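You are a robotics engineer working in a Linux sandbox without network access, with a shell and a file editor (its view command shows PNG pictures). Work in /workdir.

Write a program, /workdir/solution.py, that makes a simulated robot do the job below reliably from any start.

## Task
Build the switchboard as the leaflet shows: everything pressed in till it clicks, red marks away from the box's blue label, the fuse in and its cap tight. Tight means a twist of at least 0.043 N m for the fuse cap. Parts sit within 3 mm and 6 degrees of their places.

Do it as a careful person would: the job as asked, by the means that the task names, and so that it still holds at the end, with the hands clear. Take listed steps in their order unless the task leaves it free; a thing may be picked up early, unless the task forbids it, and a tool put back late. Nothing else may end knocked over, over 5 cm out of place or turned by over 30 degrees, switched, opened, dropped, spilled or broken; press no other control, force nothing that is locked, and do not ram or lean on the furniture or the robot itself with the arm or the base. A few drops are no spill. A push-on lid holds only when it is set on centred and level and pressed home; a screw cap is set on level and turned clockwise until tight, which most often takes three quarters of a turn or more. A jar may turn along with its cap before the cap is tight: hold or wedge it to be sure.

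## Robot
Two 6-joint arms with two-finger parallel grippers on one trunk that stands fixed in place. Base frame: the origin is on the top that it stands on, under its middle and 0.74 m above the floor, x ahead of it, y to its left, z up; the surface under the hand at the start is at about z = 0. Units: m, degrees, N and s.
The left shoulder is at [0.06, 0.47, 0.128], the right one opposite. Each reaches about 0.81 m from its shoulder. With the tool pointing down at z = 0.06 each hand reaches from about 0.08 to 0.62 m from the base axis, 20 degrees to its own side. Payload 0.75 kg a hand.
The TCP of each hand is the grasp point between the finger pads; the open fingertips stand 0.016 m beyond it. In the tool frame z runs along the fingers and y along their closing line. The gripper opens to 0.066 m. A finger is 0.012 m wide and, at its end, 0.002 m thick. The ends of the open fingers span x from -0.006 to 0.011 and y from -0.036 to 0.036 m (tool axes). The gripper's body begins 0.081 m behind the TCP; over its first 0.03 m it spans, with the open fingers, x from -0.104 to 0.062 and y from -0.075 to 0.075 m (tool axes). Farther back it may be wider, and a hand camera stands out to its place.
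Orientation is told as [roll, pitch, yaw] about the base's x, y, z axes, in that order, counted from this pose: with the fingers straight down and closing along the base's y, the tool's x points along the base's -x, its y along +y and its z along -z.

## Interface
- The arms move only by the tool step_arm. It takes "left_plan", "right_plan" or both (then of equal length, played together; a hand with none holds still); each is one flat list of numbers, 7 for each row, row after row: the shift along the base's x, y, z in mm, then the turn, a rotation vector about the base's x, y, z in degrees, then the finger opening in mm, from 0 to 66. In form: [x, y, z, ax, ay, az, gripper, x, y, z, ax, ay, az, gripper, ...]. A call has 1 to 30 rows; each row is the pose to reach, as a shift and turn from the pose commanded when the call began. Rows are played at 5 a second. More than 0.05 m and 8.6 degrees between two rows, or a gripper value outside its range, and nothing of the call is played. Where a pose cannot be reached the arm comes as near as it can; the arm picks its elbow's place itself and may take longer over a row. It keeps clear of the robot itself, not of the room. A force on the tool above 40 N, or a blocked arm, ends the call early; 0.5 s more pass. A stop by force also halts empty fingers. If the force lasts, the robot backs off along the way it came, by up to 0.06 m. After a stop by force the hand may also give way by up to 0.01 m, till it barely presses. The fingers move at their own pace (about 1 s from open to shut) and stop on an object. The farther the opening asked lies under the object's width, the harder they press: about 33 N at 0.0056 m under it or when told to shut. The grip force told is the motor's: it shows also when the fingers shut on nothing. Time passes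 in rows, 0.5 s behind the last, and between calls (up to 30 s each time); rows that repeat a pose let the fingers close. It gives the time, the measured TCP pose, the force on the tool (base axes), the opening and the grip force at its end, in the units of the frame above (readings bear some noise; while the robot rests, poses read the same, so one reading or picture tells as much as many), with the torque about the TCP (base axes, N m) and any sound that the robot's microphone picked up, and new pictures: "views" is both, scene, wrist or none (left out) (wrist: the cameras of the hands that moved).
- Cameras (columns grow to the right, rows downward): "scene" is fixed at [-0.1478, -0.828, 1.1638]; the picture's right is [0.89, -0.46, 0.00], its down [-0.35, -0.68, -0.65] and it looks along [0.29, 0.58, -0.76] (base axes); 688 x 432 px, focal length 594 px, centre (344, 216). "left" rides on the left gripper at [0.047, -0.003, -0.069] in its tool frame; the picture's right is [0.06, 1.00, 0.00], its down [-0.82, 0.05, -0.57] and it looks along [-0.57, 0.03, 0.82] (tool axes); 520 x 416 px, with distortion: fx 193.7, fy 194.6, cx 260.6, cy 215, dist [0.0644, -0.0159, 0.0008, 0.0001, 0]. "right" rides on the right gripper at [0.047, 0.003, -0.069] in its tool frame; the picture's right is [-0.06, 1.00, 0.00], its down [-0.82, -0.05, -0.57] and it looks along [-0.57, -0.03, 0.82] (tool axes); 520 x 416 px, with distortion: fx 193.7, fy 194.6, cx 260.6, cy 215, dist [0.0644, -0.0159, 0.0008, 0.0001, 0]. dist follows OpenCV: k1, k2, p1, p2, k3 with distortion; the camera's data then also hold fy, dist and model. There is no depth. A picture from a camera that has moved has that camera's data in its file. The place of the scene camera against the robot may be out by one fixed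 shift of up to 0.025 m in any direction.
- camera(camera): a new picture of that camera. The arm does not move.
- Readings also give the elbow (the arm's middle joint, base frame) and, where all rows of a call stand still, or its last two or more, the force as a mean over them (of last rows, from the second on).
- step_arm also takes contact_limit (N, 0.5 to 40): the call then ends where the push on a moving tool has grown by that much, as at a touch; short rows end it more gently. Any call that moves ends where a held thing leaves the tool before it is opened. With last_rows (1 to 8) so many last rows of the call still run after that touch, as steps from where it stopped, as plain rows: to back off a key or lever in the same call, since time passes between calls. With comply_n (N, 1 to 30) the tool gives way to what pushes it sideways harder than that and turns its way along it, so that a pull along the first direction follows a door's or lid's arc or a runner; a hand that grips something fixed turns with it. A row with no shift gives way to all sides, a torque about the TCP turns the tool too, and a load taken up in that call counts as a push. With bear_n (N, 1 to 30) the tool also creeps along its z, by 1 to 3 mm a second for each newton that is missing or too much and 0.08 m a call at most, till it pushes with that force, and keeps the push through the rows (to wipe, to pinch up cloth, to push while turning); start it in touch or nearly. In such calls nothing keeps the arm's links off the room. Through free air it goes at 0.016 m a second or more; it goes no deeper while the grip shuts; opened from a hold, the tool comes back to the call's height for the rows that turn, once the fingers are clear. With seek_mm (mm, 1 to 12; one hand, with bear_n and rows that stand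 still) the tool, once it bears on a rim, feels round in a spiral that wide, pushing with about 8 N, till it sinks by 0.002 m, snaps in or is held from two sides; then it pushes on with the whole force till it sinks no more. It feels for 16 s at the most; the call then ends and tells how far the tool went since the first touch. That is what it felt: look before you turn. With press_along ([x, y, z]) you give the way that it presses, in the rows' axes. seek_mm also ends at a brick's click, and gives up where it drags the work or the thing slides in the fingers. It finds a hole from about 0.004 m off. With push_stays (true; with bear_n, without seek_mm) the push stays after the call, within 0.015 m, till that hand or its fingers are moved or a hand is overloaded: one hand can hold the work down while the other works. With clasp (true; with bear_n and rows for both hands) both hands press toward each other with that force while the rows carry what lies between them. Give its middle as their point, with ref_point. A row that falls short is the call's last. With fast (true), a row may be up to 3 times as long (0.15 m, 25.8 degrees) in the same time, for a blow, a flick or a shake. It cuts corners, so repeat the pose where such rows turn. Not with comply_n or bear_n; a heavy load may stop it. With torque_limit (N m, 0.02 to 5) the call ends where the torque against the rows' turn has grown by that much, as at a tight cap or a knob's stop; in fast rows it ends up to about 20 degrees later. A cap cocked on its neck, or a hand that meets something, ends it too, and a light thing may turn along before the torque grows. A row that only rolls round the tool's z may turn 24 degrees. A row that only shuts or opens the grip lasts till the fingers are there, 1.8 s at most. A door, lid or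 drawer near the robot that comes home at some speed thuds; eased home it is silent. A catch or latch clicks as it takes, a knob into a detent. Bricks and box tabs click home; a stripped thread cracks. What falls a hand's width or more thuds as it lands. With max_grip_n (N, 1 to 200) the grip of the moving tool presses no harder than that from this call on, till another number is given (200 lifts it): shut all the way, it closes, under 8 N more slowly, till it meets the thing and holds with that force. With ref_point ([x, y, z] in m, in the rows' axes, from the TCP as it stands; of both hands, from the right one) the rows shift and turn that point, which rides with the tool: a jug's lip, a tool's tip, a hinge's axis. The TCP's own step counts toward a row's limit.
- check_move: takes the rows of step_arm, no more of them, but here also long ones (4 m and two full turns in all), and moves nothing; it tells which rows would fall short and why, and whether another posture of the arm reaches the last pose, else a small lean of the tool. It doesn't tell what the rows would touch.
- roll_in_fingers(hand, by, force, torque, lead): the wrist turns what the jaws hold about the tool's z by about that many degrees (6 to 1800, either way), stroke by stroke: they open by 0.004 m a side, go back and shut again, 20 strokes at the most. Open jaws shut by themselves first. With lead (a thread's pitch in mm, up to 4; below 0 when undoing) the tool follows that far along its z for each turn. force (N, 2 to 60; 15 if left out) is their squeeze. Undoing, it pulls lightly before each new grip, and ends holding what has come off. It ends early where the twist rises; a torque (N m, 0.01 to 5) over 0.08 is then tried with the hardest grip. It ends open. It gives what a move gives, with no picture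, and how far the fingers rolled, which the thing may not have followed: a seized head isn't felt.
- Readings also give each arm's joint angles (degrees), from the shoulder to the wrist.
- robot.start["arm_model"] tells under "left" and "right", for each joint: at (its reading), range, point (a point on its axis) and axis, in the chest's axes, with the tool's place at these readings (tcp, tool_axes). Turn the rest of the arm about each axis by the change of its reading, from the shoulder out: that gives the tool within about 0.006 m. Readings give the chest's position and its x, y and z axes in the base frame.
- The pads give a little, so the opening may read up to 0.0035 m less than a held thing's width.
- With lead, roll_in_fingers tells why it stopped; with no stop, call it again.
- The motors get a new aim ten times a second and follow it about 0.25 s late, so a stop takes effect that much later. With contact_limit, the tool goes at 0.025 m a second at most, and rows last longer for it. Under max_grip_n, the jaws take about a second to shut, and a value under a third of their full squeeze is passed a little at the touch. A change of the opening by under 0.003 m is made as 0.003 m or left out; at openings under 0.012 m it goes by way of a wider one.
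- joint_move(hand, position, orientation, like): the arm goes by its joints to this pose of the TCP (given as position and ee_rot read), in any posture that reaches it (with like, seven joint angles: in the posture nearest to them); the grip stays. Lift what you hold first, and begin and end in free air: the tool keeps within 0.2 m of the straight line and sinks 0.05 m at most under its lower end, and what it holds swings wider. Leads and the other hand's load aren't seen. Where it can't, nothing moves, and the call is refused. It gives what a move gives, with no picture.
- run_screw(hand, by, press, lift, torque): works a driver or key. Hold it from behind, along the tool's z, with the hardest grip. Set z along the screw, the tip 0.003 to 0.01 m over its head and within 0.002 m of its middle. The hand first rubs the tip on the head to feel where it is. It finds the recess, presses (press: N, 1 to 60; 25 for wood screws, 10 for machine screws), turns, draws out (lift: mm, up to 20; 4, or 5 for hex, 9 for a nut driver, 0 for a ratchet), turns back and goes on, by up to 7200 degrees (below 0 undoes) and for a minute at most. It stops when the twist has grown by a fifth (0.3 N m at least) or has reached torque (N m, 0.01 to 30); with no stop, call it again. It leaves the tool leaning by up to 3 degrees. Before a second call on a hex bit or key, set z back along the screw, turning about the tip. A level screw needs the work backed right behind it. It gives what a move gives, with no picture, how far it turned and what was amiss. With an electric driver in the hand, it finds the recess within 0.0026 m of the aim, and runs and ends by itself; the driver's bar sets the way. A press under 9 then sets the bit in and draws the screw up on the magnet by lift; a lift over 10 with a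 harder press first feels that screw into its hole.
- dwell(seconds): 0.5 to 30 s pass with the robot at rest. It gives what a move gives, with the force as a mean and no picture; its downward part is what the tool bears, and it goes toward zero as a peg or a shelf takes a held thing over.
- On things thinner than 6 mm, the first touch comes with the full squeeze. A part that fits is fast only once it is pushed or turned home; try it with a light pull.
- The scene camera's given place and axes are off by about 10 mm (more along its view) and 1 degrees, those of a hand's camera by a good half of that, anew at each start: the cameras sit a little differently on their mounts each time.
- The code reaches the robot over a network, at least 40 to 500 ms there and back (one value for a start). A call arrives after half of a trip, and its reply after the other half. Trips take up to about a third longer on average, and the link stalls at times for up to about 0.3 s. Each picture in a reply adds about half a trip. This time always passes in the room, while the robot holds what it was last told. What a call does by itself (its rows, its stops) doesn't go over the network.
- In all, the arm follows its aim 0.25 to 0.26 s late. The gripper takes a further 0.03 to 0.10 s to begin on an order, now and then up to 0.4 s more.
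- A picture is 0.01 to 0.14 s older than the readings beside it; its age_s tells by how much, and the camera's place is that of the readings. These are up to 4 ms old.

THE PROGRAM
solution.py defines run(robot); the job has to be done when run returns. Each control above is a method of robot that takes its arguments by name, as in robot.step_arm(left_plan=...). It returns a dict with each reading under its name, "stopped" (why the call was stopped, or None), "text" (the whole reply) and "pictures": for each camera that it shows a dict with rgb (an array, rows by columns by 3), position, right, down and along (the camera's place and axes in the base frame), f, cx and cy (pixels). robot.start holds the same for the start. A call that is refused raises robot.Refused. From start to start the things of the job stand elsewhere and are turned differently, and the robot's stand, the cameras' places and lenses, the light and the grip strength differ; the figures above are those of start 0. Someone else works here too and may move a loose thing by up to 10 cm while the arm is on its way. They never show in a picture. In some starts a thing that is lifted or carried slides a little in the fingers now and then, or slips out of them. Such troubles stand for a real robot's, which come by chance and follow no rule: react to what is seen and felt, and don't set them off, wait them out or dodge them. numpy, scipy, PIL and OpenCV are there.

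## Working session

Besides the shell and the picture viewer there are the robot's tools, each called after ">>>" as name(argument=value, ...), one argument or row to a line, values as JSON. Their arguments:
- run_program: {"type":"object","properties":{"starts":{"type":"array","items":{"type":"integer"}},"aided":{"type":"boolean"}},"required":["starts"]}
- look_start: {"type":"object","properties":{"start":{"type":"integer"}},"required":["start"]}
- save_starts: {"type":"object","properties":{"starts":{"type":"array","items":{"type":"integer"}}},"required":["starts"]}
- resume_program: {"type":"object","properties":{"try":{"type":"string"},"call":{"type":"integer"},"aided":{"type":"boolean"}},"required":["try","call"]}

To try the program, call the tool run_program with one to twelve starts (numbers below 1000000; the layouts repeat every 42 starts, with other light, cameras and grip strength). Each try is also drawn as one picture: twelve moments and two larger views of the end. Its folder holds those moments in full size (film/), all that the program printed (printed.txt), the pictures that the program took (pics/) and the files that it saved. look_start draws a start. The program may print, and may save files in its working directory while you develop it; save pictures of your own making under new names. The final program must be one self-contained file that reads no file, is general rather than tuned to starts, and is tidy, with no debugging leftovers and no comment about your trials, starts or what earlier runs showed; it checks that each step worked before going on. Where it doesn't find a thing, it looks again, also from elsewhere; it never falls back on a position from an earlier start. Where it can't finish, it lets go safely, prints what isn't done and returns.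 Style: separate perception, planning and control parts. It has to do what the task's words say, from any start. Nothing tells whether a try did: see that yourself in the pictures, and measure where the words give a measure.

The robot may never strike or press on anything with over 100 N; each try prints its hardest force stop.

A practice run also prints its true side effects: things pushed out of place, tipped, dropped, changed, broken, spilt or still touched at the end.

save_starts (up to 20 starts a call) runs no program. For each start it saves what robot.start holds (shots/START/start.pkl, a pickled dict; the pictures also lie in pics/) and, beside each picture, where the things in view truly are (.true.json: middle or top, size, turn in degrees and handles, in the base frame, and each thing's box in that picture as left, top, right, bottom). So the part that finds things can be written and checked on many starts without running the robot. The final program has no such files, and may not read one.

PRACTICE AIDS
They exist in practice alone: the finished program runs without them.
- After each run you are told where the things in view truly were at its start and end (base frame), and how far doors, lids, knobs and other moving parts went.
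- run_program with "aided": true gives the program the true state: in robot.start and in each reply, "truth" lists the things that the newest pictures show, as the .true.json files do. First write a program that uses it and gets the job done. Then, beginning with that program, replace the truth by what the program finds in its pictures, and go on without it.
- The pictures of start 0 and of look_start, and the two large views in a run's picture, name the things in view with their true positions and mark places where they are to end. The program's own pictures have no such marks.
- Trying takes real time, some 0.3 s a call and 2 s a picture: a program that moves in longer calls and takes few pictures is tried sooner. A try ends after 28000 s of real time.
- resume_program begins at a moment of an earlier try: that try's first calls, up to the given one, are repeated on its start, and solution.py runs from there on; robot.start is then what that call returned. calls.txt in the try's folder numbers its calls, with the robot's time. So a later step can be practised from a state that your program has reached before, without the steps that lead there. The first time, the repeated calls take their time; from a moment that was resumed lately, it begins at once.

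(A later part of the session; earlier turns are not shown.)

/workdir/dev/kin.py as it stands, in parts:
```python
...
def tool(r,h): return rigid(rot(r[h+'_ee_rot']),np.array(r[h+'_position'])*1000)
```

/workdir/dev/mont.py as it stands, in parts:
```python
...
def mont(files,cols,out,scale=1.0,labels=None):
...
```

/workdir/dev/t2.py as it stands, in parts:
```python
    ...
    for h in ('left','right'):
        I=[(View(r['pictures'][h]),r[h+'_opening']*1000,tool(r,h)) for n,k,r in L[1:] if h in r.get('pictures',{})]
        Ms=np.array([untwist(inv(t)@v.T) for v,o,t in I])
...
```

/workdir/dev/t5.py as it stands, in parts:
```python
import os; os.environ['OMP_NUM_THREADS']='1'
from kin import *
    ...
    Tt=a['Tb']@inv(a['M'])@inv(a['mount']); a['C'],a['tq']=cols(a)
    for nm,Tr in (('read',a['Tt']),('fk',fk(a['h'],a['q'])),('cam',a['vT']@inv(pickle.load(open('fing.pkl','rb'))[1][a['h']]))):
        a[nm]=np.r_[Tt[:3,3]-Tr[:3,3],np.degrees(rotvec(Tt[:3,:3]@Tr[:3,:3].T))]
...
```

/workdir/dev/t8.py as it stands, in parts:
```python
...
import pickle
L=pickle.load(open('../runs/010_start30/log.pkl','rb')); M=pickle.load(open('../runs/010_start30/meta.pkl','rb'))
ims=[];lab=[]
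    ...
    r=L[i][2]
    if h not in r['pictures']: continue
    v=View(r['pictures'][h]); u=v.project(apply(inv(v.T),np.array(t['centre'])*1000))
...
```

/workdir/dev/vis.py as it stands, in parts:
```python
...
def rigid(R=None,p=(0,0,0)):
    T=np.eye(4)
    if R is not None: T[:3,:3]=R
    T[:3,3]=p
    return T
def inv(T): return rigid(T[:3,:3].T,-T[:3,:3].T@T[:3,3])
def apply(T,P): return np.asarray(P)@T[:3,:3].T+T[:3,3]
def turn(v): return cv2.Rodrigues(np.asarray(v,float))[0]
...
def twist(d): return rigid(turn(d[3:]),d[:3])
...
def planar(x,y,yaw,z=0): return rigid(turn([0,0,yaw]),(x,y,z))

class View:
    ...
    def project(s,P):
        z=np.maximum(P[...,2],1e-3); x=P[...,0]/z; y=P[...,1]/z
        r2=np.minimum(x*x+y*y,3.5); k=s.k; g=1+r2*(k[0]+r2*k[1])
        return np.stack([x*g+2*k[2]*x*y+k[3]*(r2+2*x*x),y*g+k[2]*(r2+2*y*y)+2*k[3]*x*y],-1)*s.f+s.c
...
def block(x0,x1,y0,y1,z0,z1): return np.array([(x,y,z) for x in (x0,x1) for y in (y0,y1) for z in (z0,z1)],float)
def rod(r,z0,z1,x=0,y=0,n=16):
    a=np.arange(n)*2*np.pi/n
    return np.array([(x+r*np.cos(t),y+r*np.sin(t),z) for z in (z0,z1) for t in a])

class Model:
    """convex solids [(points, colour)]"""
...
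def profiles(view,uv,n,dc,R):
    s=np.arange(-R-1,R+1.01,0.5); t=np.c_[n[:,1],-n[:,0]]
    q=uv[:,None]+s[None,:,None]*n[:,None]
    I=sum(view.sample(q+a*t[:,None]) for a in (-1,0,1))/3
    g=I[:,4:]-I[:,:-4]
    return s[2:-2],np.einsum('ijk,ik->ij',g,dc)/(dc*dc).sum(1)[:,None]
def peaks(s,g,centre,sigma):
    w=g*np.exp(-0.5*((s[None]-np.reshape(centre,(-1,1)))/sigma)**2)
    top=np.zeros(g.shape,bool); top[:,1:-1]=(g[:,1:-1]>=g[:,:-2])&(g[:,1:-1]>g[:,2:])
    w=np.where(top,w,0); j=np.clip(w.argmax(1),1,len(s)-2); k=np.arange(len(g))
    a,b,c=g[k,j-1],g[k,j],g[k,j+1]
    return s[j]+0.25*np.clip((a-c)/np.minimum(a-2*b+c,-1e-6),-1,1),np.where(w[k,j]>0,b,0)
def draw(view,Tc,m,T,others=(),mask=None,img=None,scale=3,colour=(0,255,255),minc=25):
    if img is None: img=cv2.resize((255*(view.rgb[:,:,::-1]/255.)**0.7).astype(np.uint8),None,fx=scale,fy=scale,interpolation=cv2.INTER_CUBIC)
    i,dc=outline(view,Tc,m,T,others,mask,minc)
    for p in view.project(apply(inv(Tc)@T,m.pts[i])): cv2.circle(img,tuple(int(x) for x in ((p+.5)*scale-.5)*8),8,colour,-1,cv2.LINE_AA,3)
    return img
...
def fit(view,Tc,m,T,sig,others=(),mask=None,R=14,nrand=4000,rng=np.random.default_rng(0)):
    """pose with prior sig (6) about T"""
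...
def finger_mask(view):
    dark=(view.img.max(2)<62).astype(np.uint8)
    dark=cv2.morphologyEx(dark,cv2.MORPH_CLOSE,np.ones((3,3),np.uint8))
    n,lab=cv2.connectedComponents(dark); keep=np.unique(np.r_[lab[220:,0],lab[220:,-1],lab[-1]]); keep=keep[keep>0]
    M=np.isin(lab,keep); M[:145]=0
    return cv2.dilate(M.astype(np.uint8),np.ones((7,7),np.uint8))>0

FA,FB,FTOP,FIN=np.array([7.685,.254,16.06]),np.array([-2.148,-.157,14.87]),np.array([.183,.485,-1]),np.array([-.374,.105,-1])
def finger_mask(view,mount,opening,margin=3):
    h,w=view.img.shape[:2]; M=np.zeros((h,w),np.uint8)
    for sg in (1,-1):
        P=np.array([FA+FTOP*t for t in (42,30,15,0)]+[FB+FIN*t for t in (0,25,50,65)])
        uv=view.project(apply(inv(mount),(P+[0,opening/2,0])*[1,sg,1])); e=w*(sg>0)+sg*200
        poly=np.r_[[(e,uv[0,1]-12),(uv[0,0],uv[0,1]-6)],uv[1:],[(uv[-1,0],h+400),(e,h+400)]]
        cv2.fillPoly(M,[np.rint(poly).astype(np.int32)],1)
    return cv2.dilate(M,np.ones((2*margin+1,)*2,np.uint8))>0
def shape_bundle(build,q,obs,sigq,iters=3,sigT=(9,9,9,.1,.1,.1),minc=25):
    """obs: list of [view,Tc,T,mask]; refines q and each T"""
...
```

View /workdir/dev/m1.png

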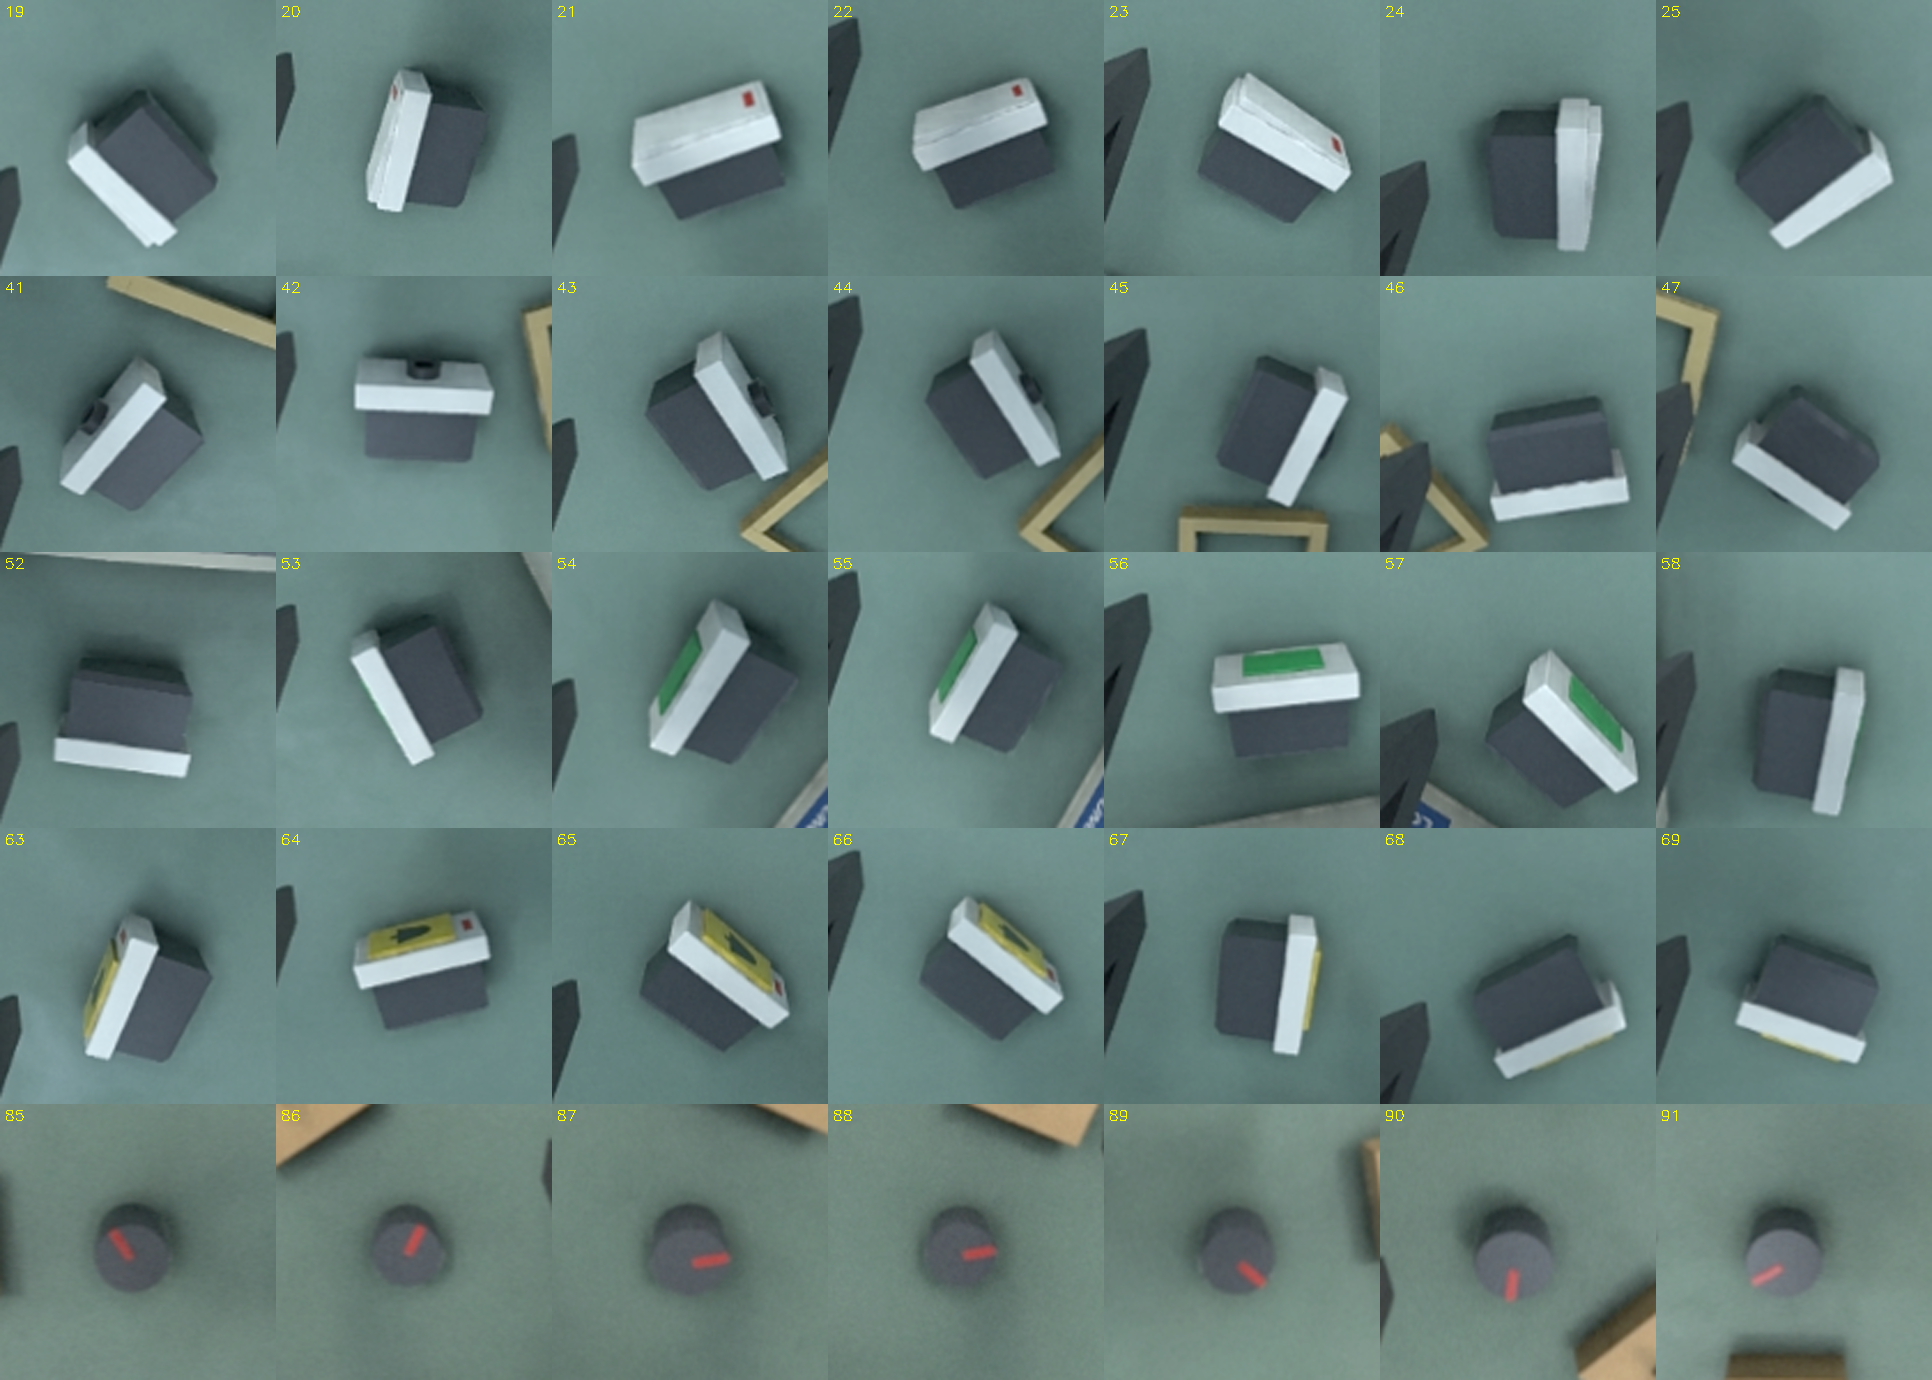

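```bash
cd /workdir/dev; cat > t9.py <<'E'
import os; os.environ['OMP_NUM_THREADS']='1'
from vis import *; from mont import mont
from kin import tool
import pickle,sys
from scipy.optimize import least_squares
from scipy.ndimage import map_coordinates
x,NOM=pickle.load(open('fing.pkl','rb'))
def fpts(half):
    out=[]
    for sg in (1,-1):
        for P,Q,n in ((FA+FTOP*32,FA,24),(FA,FB,6),(FB,FB+FIN*45,30)):
            t=np.linspace(.08,.92,n)[:,None] if n>6 else np.linspace(.2,.8,n)[:,None]
            X=P+(Q-P)*t+[0,half,0]; D=np.tile((Q-P)*sg,(n,1)); out.append(np.c_[X*[1,sg,1],D*[1,sg,1]])
    return np.concatenate(out)
def proj(v,Tc,X):
    P=apply(inv(Tc),X[:,:3]); uv=v.project(P); t=v.project(P+0.002*X[:,3:]@Tc[:3,:3])-uv; t/=np.linalg.norm(t,axis=1)[:,None]
    return uv,np.c_[-t[:,1],t[:,0]]
def contour(v):
    dark=(cv2.GaussianBlur(v.img,(0,0),1).mean(2)<np.median(v.img[20:140].mean(2))*0.68).astype(np.uint8)
    n,lab=cv2.connectedComponents(dark); keep=np.unique(np.r_[lab[220:,0],lab[220:,-1]]); M=np.isin(lab,keep[keep>0]).astype(np.uint8)
    c=cv2.findContours(M,cv2.RETR_EXTERNAL,cv2.CHAIN_APPROX_NONE)[0]; M=cv2.drawContours(M*0,c,-1,1,-1)
    return cv2.distanceTransform(1-M,cv2.DIST_L2,5)-cv2.distanceTransform(M,cv2.DIST_L2,5)
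def calib(h,I):
    mk=lambda d: rigid(None,d[:3])@NOM[h]@twist(np.r_[0,0,0,d[3:]/57.3]); pr=np.array([5,5,5,.6,.6,.6])*2
    SD=[contour(v) for v,o in I]
    d=least_squares(lambda d:np.concatenate([map_coordinates(s,proj(v,mk(d),fpts(o/2))[0].T[::-1],order=1,mode='nearest') for s,(v,o) in zip(SD,I)]+[d/pr]),np.zeros(6),loss='soft_l1',f_scale=2).x
    for it in range(3):
        meas=[]
        for v,o in I:
            uv,n=proj(v,mk(d),fpts(o/2)); s,g=profiles(v,uv,n,np.full((len(uv),3),50.),4)
            if np.median(g.max(1))<np.median(-g.min(1)): g=-g
            oo,a=peaks(s,g,0,2); meas.append((uv+oo[:,None]*n,n,np.clip(a/.3,0,1)))
        S=least_squares(lambda d:np.concatenate([((proj(v,mk(d),fpts(o/2))[0]-p)*n).sum(1)*w for (v,o),(p,n,w) in zip(I,meas)]+[d/pr]),d,loss='cauchy',f_scale=.3); d=S.x
    print(h,np.round(d,2),np.median(np.abs(S.fun)))
    return mk(d)
OBS={}
for run in ('010_start30','010_start5'):
    L=pickle.load(open(f'../runs/{run}/log.pkl','rb')); M=pickle.load(open(f'../runs/{run}/meta.pkl','rb'))
    mount={h:calib(h,[(View(r['pictures'][h]),r[h+'_opening']*1000) for n,k,r in L[1:5]]) for h in NOM}
    for i,h,t in M:
        r=L[i][2]
        if h not in r['pictures']: continue
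        c=[u for u in r['truth'] if u['name']==t['name']]
        if c: t=min(c,key=lambda u:np.linalg.norm(np.subtract(u['centre'],t['centre'])))
        v=View(r['pictures'][h]); OBS.setdefault(t['name'],[]).append((r['pictures'][h],tool(r,h)@mount[h],t,finger_mask(v,mount[h],66)))
pickle.dump(OBS,open('obs.pkl','wb')); print({k:len(v) for k,v in OBS.items()})
E
python t9.py
cat > t10.py <<'E'
import os; os.environ['OMP_NUM_THREADS']='1'
from vis import *; from mont import mont
import pickle,sys
OBS=pickle.load(open('obs.pkl','rb'))
W=(160,168,172);D=(42,44,52);RED=(140,40,40);GRN=(35,120,60);YEL=(140,135,40);STEEL=(110,125,140);TAN=(150,135,85);WOOD=(160,125,80);BLK=(20,20,24)
def body(bx,by,cx,cy,ch,hb): return np.r_[block(-bx,bx,-by,by,ch,hb),block(-bx+cx,bx-cx,-by+cy,by-cy,0,0)[::2]]
def base(q,hx): return [(body(*q[:6]),D),(block(-hx,hx,-22.5,22.5,q[5],q[6]),W)]
def wedge(hx,y0,y1,z,za,zb): return np.array([(x,y,zz) for x in(-hx,hx) for y,zt in((y0,za),(y1,zb)) for zz in(z,zt)])
N=[9.3,19,2,2,3,22,31]; SN=[1,1,1,1,2,1,1]
def switch(q):
    zz=lambda y:q[9]+(q[10]-q[9])*(y+q[8])/(2*q[8])
    return base(q,11)+[(wedge(q[7],-q[8],q[8],q[6]-1,q[9],q[10]),W),(wedge(q[11],q[12],q[13],q[6]-1,zz(q[12])+.1,zz(q[13])+.1),RED)]
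SH={'switch module':(switch,N+[9,20,34.5,31.5,3,14,17],SN+[1]*7),
'fuse holder module':(lambda q:base(q,11)+[(rod(q[7],q[6],q[8],0,q[9]),D)],N+[5.5,35,0],SN+[1,1,1]),
'pilot light module':(lambda q:base(q,11)+[(block(-q[7],q[7],q[8],q[9],q[6]-1,q[10]),GRN)],N+[7,-13,13,32],SN+[1,1,1,.5]),
'bell push module':(lambda q:base(q,11)+[(block(-q[7],q[7],q[8],q[9],q[6]-1,q[10]),YEL),(block(-q[11],q[11],q[12],q[13],q[6]-1,q[6]+.2),RED)],N+[8,-18,12,33,3,16,19],SN+[1]*7),
'socket module':(lambda q:base(q,q[7])+[(block(-q[8],q[8],q[9],q[10],q[6]-1,q[6]+.1),RED),(rod(q[11],q[6]-1,q[6]+.1,0,q[12]),BLK)]+[(rod(q[13],q[6]-1,q[6]+.1,s*q[14],q[15]),BLK) for s in(1,-1)],[20.5,19,2,2,3,22,31,22.2,4,17.5,20.5,4,10,2.8,9,-11],[1,1,.1,.1,.1,1,.3]+[1]*9),
'fan regulator module':(lambda q:base(q,q[7])+[(block(-q[8],q[8],q[9],q[10],q[6]-1,q[6]+.1),RED),(rod(q[11],q[6]-1,q[12],0,q[13]),STEEL)],[20.5,19,2,2,3,22,31,22.2,4,17.5,20.5,2,41,0],[1,1,.1,.1,.1,1,.3]+[1]*7),
'regulator knob':(lambda q:[(rod(q[0],0,q[1]),D),(block(-q[2],q[2],q[3],q[4],q[1]-1,q[1]+.3),RED)],[12.4,16,1.5,2,11.5],[.05,1,1,1,1]),
'fuse cap':(lambda q:[(rod(q[0],0,q[1]),D)],[9.5,18],[.1,1]),
'cartridge fuse':(lambda q:[(block(-22,22,-22,22,0,q[0]),WOOD),(rod(q[1],5,q[2]),W),(rod(q[3],q[2],q[4]),STEEL)],[15,3,32,3,37],[1,1,1,1,1]),
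'cover frame':(lambda q:[(block(-74,74,s*q[0],s*q[1],0,q[2]),TAN) for s in(1,-1)]+[(block(s*74,s*q[3],-q[1],q[1],0,q[2]),TAN) for s in(1,-1)],[29.5,23,8,68],[1,1,1,1])}
def cands(n,t):
    c=np.array(t['centre'])*1000; y=np.radians(t['yaw'])
    if t['tilt']>45:
        for yy in (y,y+np.pi):
            for sg in(1,-1):
                R=turn([0,0,yy])@turn([0,sg*np.radians(85),0]); yield rigid(R,c-R@[0,0,t['size'][2]*500])
    else: yield planar(c[0],c[1],y)
ims=[]
for n,(build,q,sq) in SH.items():
    if len(sys.argv)>1 and not any(a in n for a in sys.argv[1:]): continue
    m=Model(build(np.array(q,float)),1.5); obs=[]; note=[]
    for pic,Tc,t,mk in OBS[n]:
        v=View(pic); best=None
        for k,T0 in enumerate(cands(n,t)):
            for _ in range(2):
                T,sc,nn=fit(v,Tc,m,T0,[6,6,5,.03,.03,.05],mask=mk,R=28); T,sc,nn=fit(v,Tc,m,T,[2,2,2,.03,.03,.03],mask=mk,R=6)
                if best is None or sc>best[0]: best=sc,k,T
        note.append(f'{best[1]}:{best[0]:.1f}')
        if best[0]>.45: obs.append([v,Tc,best[2],mk])
    print(n,*note); q=shape_bundle(build,q,obs,sq,7); m=Model(build(q),1.5)
    for v,Tc,T,mk in obs[::max(1,len(obs)//3)][:3]:
        u=v.project(apply(inv(Tc)@T,[0,0,15.])); ims.append(cv2.getRectSubPix(draw(v,Tc,m,T,mask=mk,scale=3),(320,320),tuple(map(float,u*3))))
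mont(ims,6,'m1.png')
E
time python t10.py
```

```text
left [12.85 -5.85 -8.02 -0.02 -0.06 -0.05] 0.09367818424345972
right [ 3.62  0.5  -1.98 -0.14  0.17  0.01] 0.09474210424827315
left [-0.83  0.15 -4.39  0.24  0.5   0.26] 0.08296626917280939
right [-0.77  1.61 -2.95  0.02 -0.14  0.51] 0.10141258436150584
{'cartridge fuse': 14, 'switch module': 14, 'socket module': 14, 'fuse holder module': 14, 'pilot light module': 14, 'bell push module': 14, 'fan regulator module': 14, 'regulator knob': 14, 'fuse cap': 14, 'cover frame': 14, 'fuse block': 7}
switch module 1:0.7 1:0.8 1:0.9 1:0.9 1:0.9 1:0.8 2:0.5 1:0.6 1:0.7 1:0.8 1:0.9 1:0.9 1:0.7 2:0.5
q [ 9.47 19.12  2.37  1.81  2.9  22.26 31.16  9.46 20.63 34.89 32.12  4.01
 15.64 18.52] sd [0.21 0.09 0.44 0.36 0.34 0.23 0.25 0.17 0.13 0.24 0.25 0.42 0.17 0.18] med res 0.09579708176607779
fuse holder module 1:0.9 1:0.9 1:0.9 1:0.9 1:1.0 1:0.9 1:0.7 2:0.9 1:0.9 1:1.0 1:0.8 1:0.9 1:0.8 1:0.9
q [ 9.430e+00  1.906e+01  1.820e+00  1.880e+00  2.930e+00  2.208e+01
  3.105e+01  5.870e+00  3.538e+01 -1.000e-02] sd [0.23 0.09 0.4  0.22 0.27 0.17 0.17 0.12 0.2  0.14] med res 0.09080515944602877
pilot light module 1:0.6 1:0.7 1:0.7 1:0.6 1:0.8 1:0.7 2:0.8 1:0.8 2:0.8 1:0.7 1:0.8 1:0.9 1:0.9 1:0.8
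q [  9.36  19.18   2.08   1.99   2.91  22.19  31.15   6.17 -12.97  13.24
  32.08] sd [0.21 0.09 0.49 0.3  0.32 0.2  0.2  0.56 0.29 0.28 0.27] med res 0.08808499982787694
bell push module 1:0.8 1:0.8 1:0.8 1:0.8 1:0.9 1:0.6 2:0.8 1:0.7 1:0.6 1:0.7 1:0.7 1:0.7 1:0.7 1:0.4
q [  9.33  19.17   2.34   2.1    2.86  22.24  31.23   9.04 -16.6   13.38
  33.52   3.61  16.63  19.52] sd [0.26 0.1  0.46 0.29 0.3  0.2  0.21 0.29 0.18 0.21 0.22 0.66 0.21 0.2 ] med res 0.1436743704813221
socket module 0:0.7 0:0.9 0:0.9 0:0.9 0:0.9 0:0.8 0:0.7 0:0.9 0:0.9 0:0.9 0:0.8 0:0.8 0:0.8 0:0.8
q [ 20.38  19.06   2.     2.     2.99  22.55  31.06  22.22   3.93  18.15
  20.91   4.14  10.43   2.73   9.56 -11.65] sd [0.11 0.13 0.1  0.1  0.1  0.24 0.22 0.05 0.11 0.1  0.1  0.06 0.08 0.04
 0.06 0.07] med res 0.1269025529523514
fan regulator module 0:0.9 0:0.7 0:0.9 0:0.8 0:0.8 0:0.8 0:0.8 0:0.9 0:0.8 0:0.9 0:0.9 0:0.8 0:0.8 0:0.8
q [2.054e+01 1.898e+01 2.000e+00 2.000e+00 2.990e+00 2.267e+01 3.112e+01
 2.213e+01 3.880e+00 1.723e+01 2.002e+01 2.850e+00 3.983e+01 1.000e-02] sd [0.14 0.13 0.1  0.1  0.1  0.29 0.24 0.05 0.12 0.11 0.11 0.07 0.36 0.1 ] med res 0.10911311986221886
regulator knob 0:0.8 0:0.6 0:0.5 0:0.4 0:0.6 0:0.6 0:0.6 0:0.7 0:0.6 0:0.6 0:0.5 0:0.8 0:0.6 0:0.7
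q [12.4  16.81  1.53  1.05 12.01] sd [0.05 0.52 0.08 0.28 0.31] med res 0.12982837236959757
fuse cap 0:0.8 0:0.8 0:0.8 0:1.0 0:0.9 0:0.8 0:0.8 0:0.8 0:0.8 0:0.8 0:0.8 0:0.8 0:0.9 0:0.9
q [ 9.51 17.36] sd [0.09 0.57] med res 0.14451328561586124
cartridge fuse 0:0.8 0:0.7 0:0.7 0:0.6 0:0.7 0:0.7 0:0.8 0:0.9 0:0.7 0:0.7 0:0.7 0:0.7 0:0.7 0:0.8
q [16.24  4.24 32.56  3.   37.25] sd [0.42 0.08 0.51 0.07 0.49] med res 0.12640498144705387
cover frame 0:0.9 0:0.8 0:0.9 0:0.9 0:0.9 0:0.8 0:0.7 0:0.8 0:0.9 0:0.7 0:0.9 0:0.9 0:0.8 0:0.8
q [29.27 22.92 11.49 67.63] sd [0.04 0.04 0.17 0.05] med res 0.09900370275272916
real	0m23.202s
user	0m22.405s
sys	0m0.828s
```

View /workdir/dev/m1.png

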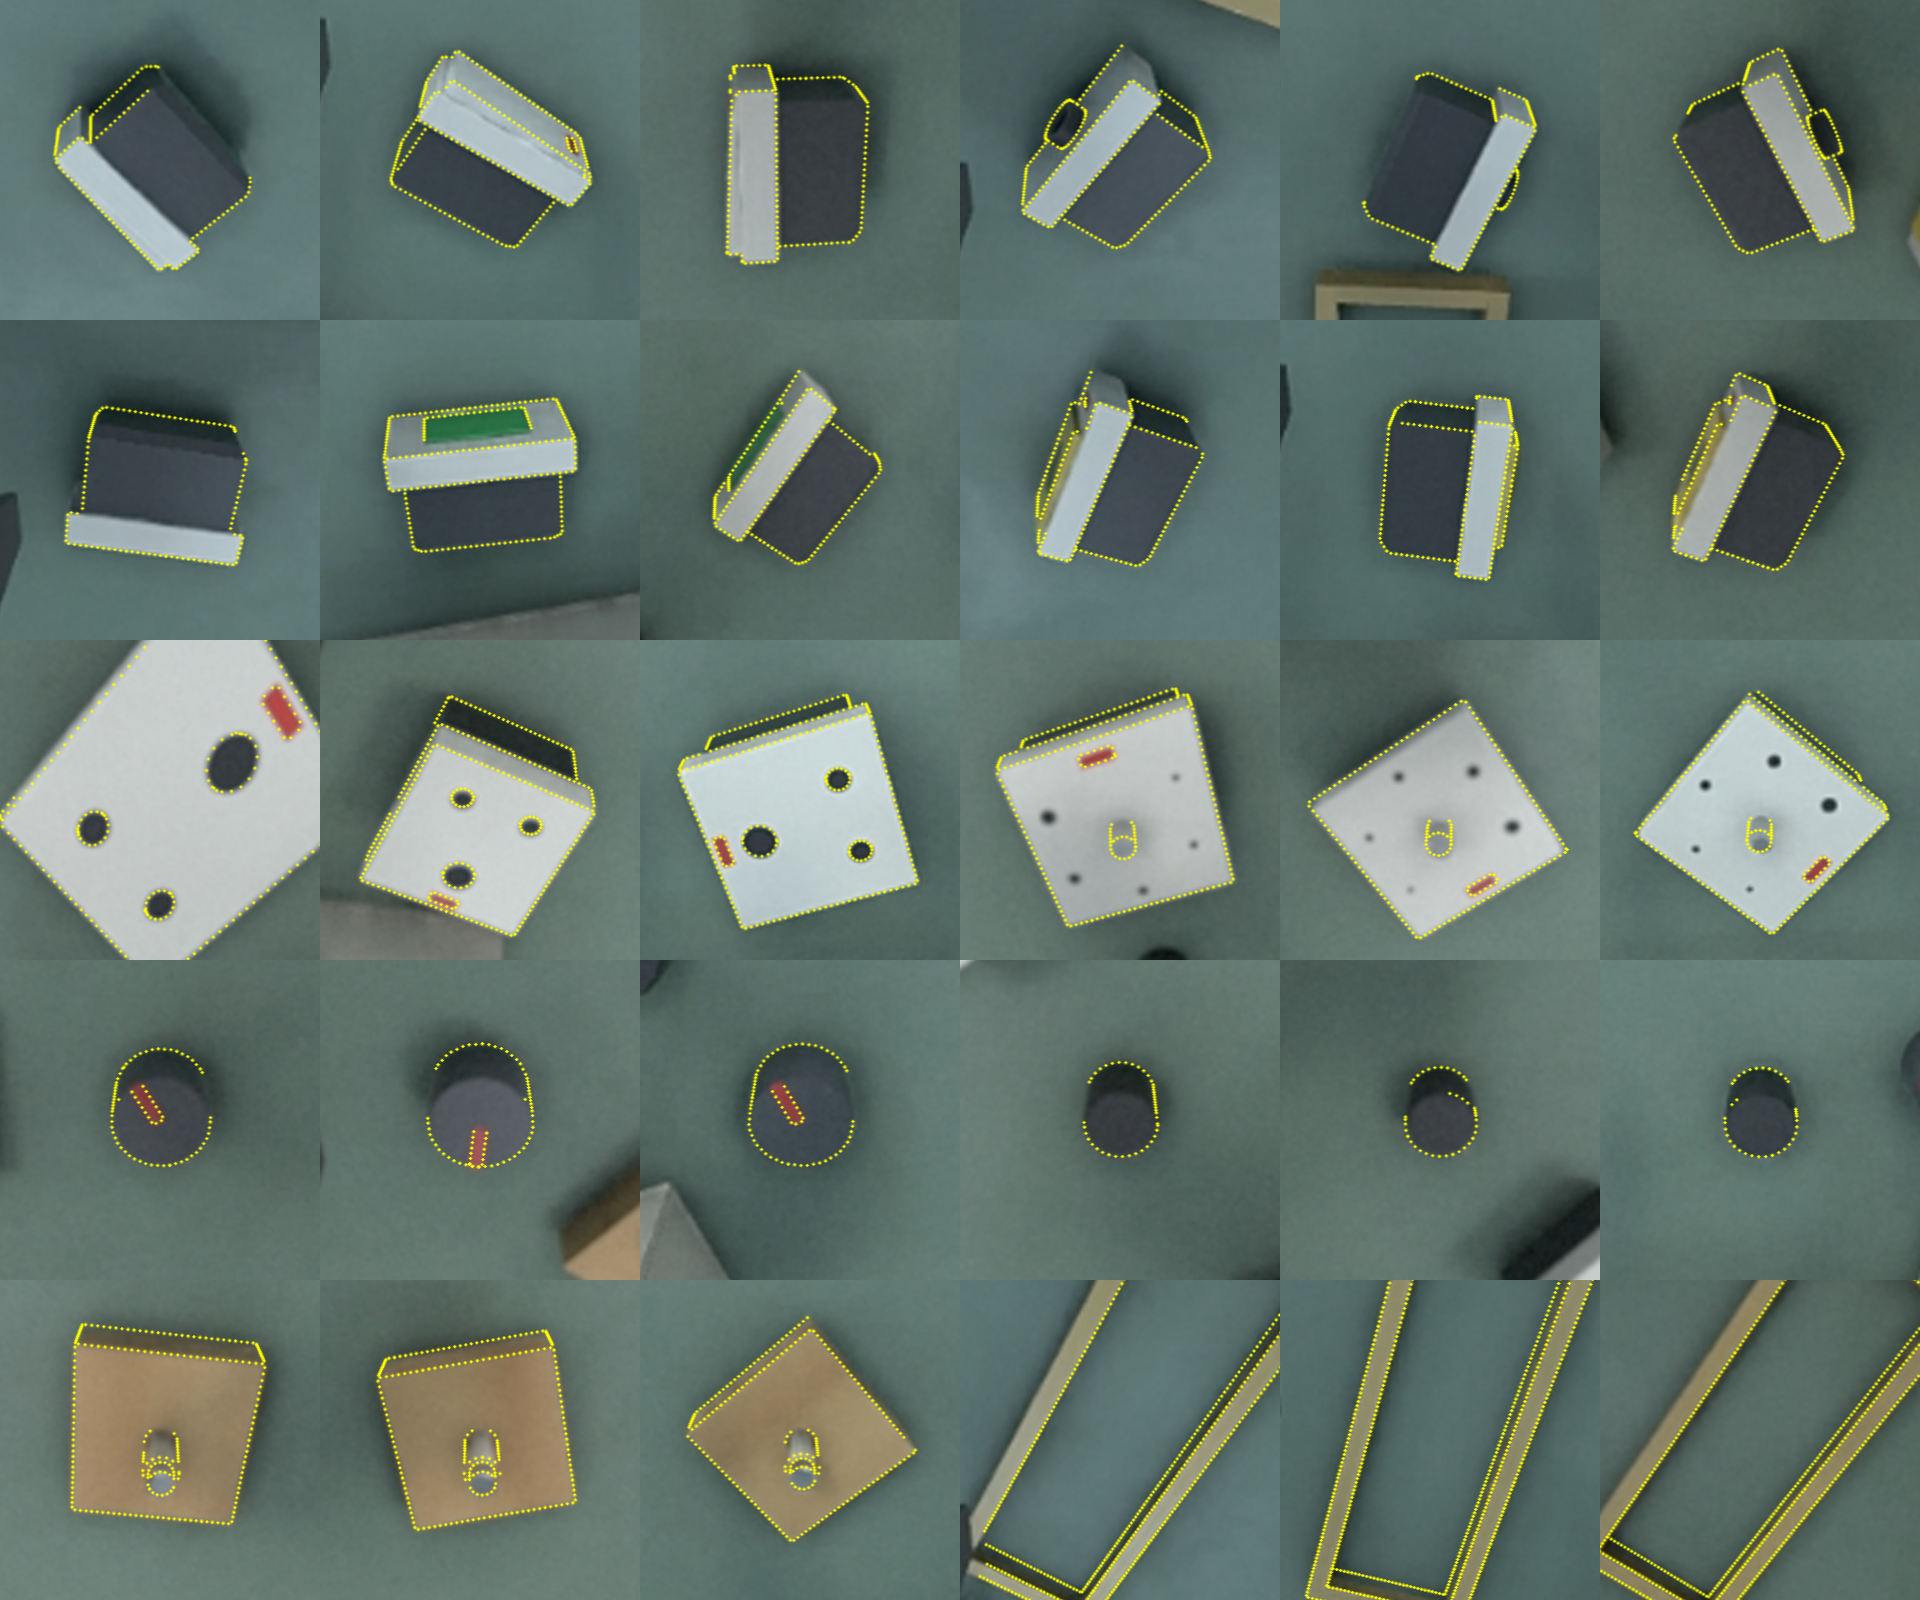

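```bash
cd /workdir/dev
python - <<'E'
from vis import *; from mont import mont
import pickle
o=[]
for s in range(0,45,3):
    r=pickle.load(open(f'../shots/{s}/start.pkl','rb'))
    o.append(' '.join(str(np.median(r['pictures'][h]['rgb'][:200].reshape(-1,3),0).astype(int)) for h in('left','right')))
print('\n'.join(o))
mont([f'../shots/{s}/pics/000_scene.png' for s in (3,7,11,19)]+[f'../shots/{s}/pics/000_left.png' for s in (3,7)],3,'m1.png',scale=.9)
E
ls ../runs/010_start30/film | head -20
```

```text
[58 76 73] [59 78 75]
[55 74 71] [58 79 75]
[62 83 81] [52 70 68]
[64 83 79] [54 72 69]
[60 83 79] [58 81 80]
[55 75 72] [61 87 86]
[63 85 78] [67 85 78]
[61 82 80] [55 75 72]
[60 82 77] [59 77 70]
[48 67 66] [57 79 78]
[64 91 88] [68 88 80]
[53 69 67] [57 72 69]
[65 86 82] [68 93 93]
[62 79 74] [69 90 84]
[61 83 81] [64 88 86]
00_0s.png
01_25s.png
02_42s.png
03_71s.png
04_88s.png
05_115s.png
06_141s.png
07_178s.png
08_213s.png
09_269s.png
10_320s.png
11_384s.png
```

View /workdir/dev/m1.png

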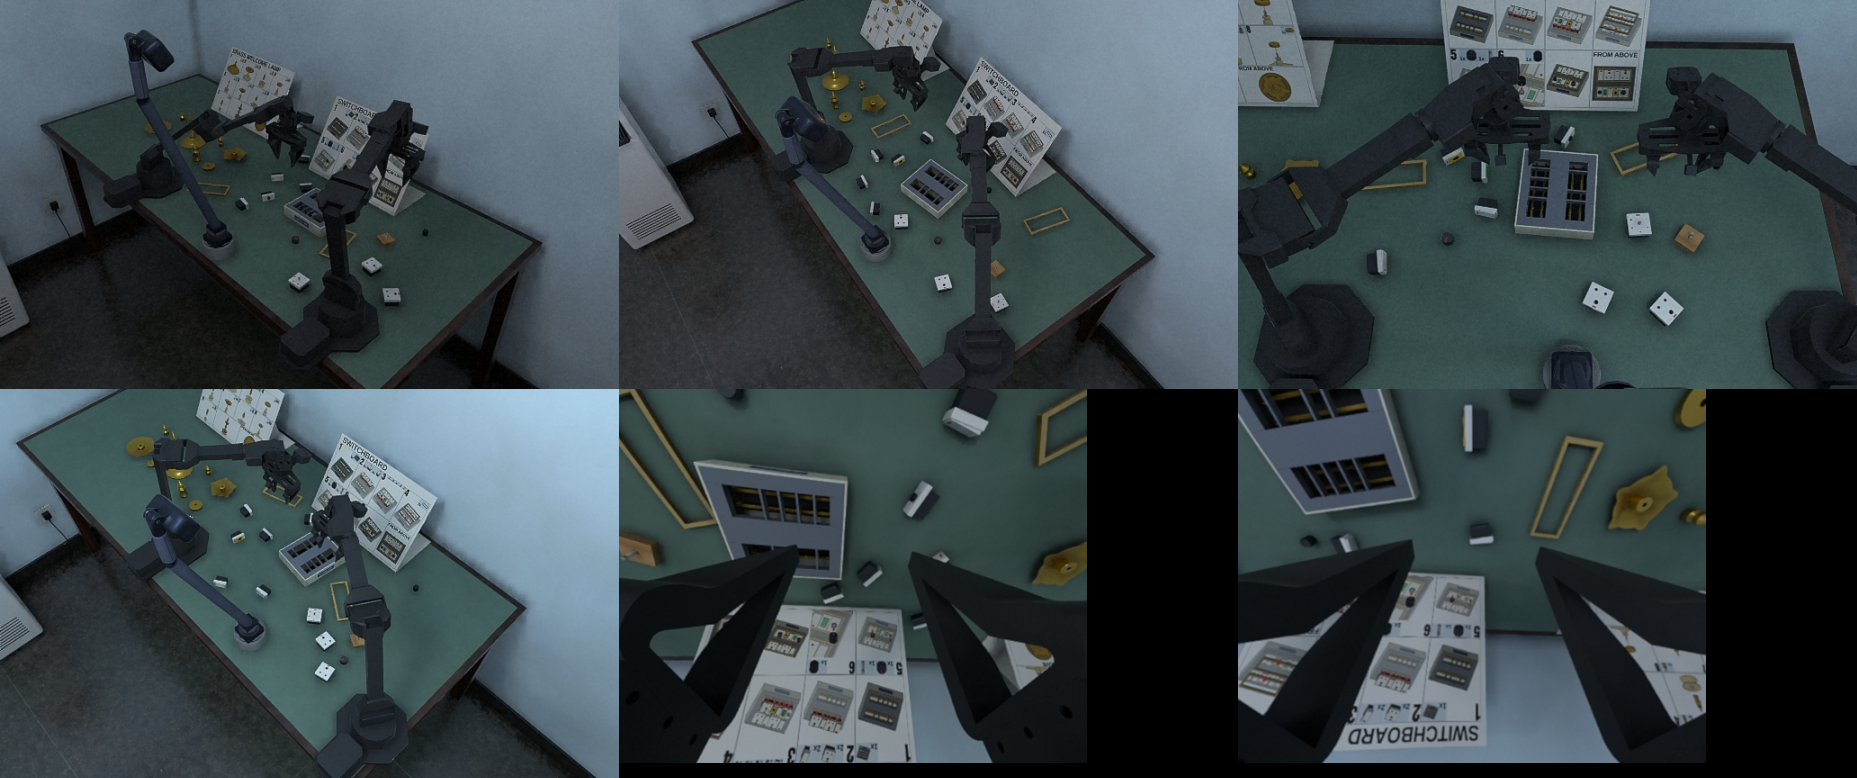

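View /workdir/runs/010_start30/film.png

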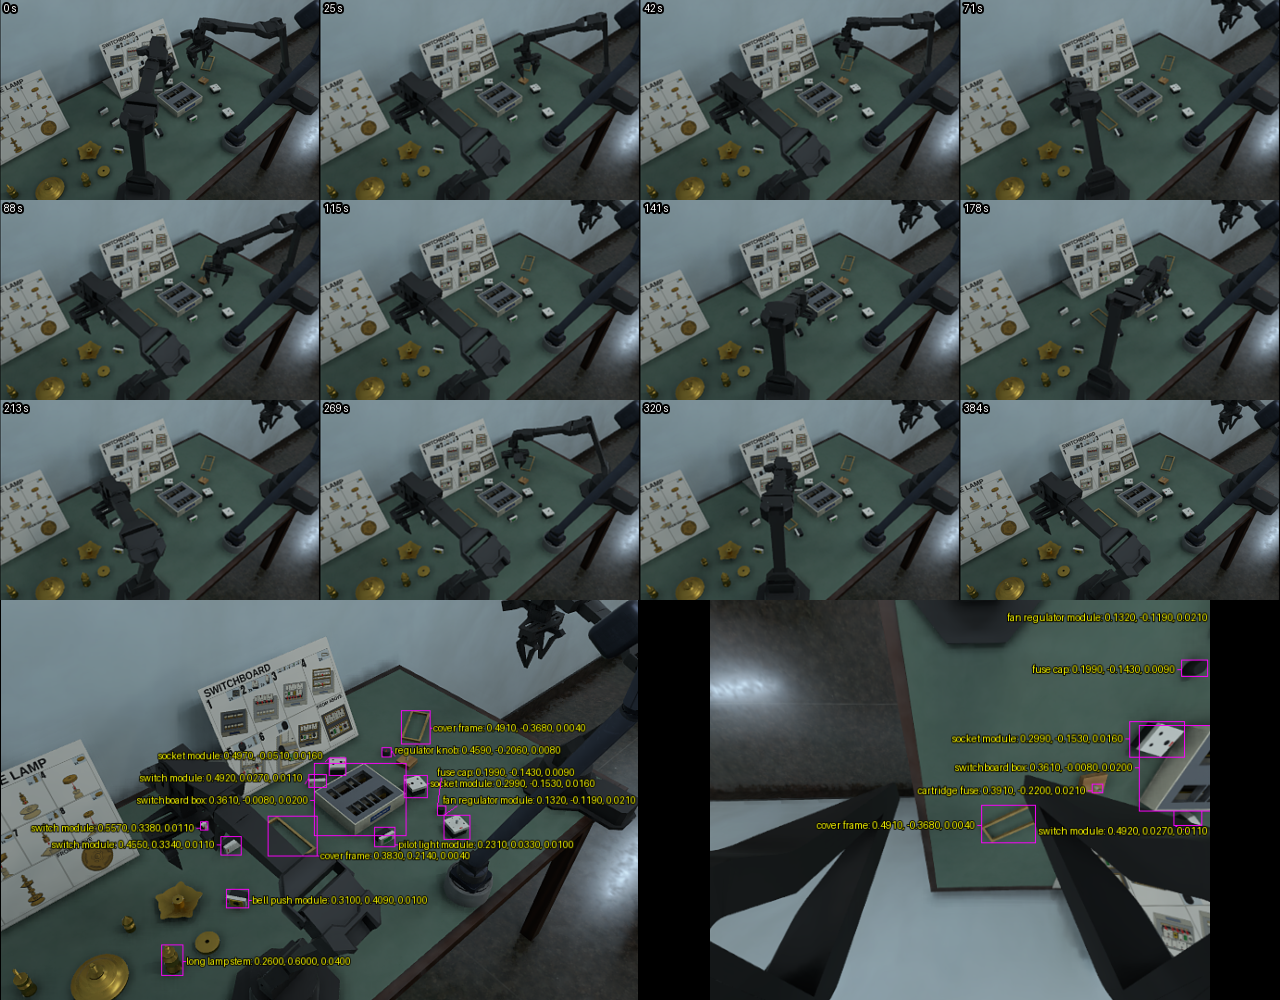

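```bash
cd /workdir/dev; cat > t11.py <<'E'
import json,glob,numpy as np,pickle
from vis import *
S=np.array([[60,470],[60,-470.]]); ALL={}
for s in range(42):
    T={}
    for f in glob.glob(f'/workdir/shots/{s}/pics/*.true.json'):
        j=json.load(open(f)); j=j if isinstance(j,list) else j.get('things',j)
        for t in j: T[(t['name'],tuple(t['centre']))]=t
    ALL[s]=list(T.values())
    b=[t for t in T.values() if t['name']=='switchboard box']
    if not b: print(s,'nobox'); continue
    b=b[0]; Tb=planar(b['centre'][0]*1000,b['centre'][1]*1000,np.radians(b['yaw']))
    sl=apply(Tb,[(x,39,0) for x in(-56,-22.5,11,45)]+[(x,-39,0) for x in(-56,-34,-11,11,45)])[:,:2]
    d=np.linalg.norm(sl[:,None]-S,axis=2)
    P=[t for t in T.values() if any(k in t['name'] for k in('module','knob','fuse cap','cartridge','frame'))]
    dp=np.array([np.linalg.norm(np.array(t['centre'][:2])*1000-S,axis=1).min() for t in P])
    print(s,'slot',int(d.min(1).max()),'LR',d.max(0).astype(int),'parts',len(P),int(dp.min()),P[dp.argmin()]['name'][:6],int(dp.max()),P[dp.argmax()]['name'][:6])
pickle.dump(ALL,open('layouts.pkl','wb'))
E
python t11.py
```

```text
0 slot 558 LR [645 567] parts 14 153 fuse h 598 regula
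1 slot 519 LR [556 579] parts 14 149 switch 579 cover 
2 slot 447 LR [651 447] parts 14 257 fan re 594 regula
3 slot 542 LR [693 542] parts 14 165 socket 616 bell p
4 slot 481 LR [481 689] parts 13 131 pilot  427 switch
5 slot 562 LR [562 673] parts 14 156 switch 486 regula
6 slot 568 LR [660 568] parts 13 204 pilot  630 switch
7 slot 518 LR [518 655] parts 14 159 fan re 589 switch
8 slot 420 LR [720 420] parts 14 191 socket 565 switch
9 slot 519 LR [605 545] parts 14 165 socket 589 pilot 
10 slot 582 LR [647 616] parts 14 222 cover  650 pilot 
11 slot 571 LR [600 638] parts 14 172 switch 636 fuse h
12 slot 517 LR [559 578] parts 14 128 fuse c 564 pilot 
13 slot 572 LR [572 722] parts 14 170 bell p 562 socket
14 slot 530 LR [608 562] parts 13 122 fan re 566 regula
15 slot 486 LR [678 486] parts 14 163 fuse c 558 switch
16 slot 537 LR [537 644] parts 14 177 socket 613 fuse c
17 slot 514 LR [556 553] parts 13 239 pilot  631 bell p
18 slot 587 LR [637 641] parts 13 139 socket 645 fuse c
19 slot 543 LR [543 681] parts 14 209 bell p 512 fuse c
20 slot 479 LR [852 479] parts 14 168 socket 596 pilot 
21 slot 586 LR [631 640] parts 13 233 fan re 612 switch
22 slot 560 LR [560 667] parts 14 203 socket 588 regula
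23 slot 625 LR [681 669] parts 14 209 socket 525 bell p
24 slot 563 LR [650 563] parts 14 212 pilot  516 switch
25 slot 558 LR [558 730] parts 14 175 fan re 556 cover 
26 slot 561 LR [611 617] parts 14 188 socket 635 cover 
27 slot 546 LR [634 556] parts 14 174 fuse h 549 pilot 
28 slot 592 LR [645 639] parts 14 257 switch 581 cover 
29 slot 543 LR [663 543] parts 14 146 regula 472 cover 
30 slot 569 LR [623 619] parts 14 257 bell p 618 switch
31 slot 472 LR [670 472] parts 14 160 fan re 603 cover 
32 slot 435 LR [817 435] parts 14 163 cover  569 fuse h
33 slot 597 LR [659 623] parts 13 143 cover  461 fuse h
34 slot 547 LR [635 547] parts 14 148 regula 604 bell p
35 slot 558 LR [773 558] parts 13 219 cover  599 switch
36 slot 490 LR [771 490] parts 14 229 fan re 587 switch
37 slot 544 LR [544 678] parts 14 187 pilot  464 cover 
38 slot 628 LR [661 669] parts 14 251 fuse c 535 socket
39 slot 522 LR [592 581] parts 14 230 regula 588 socket
40 slot 444 LR [444 713] parts 14 124 switch 548 bell p
41 slot 545 LR [565 632] parts 14 271 regula 602 pilot 
```

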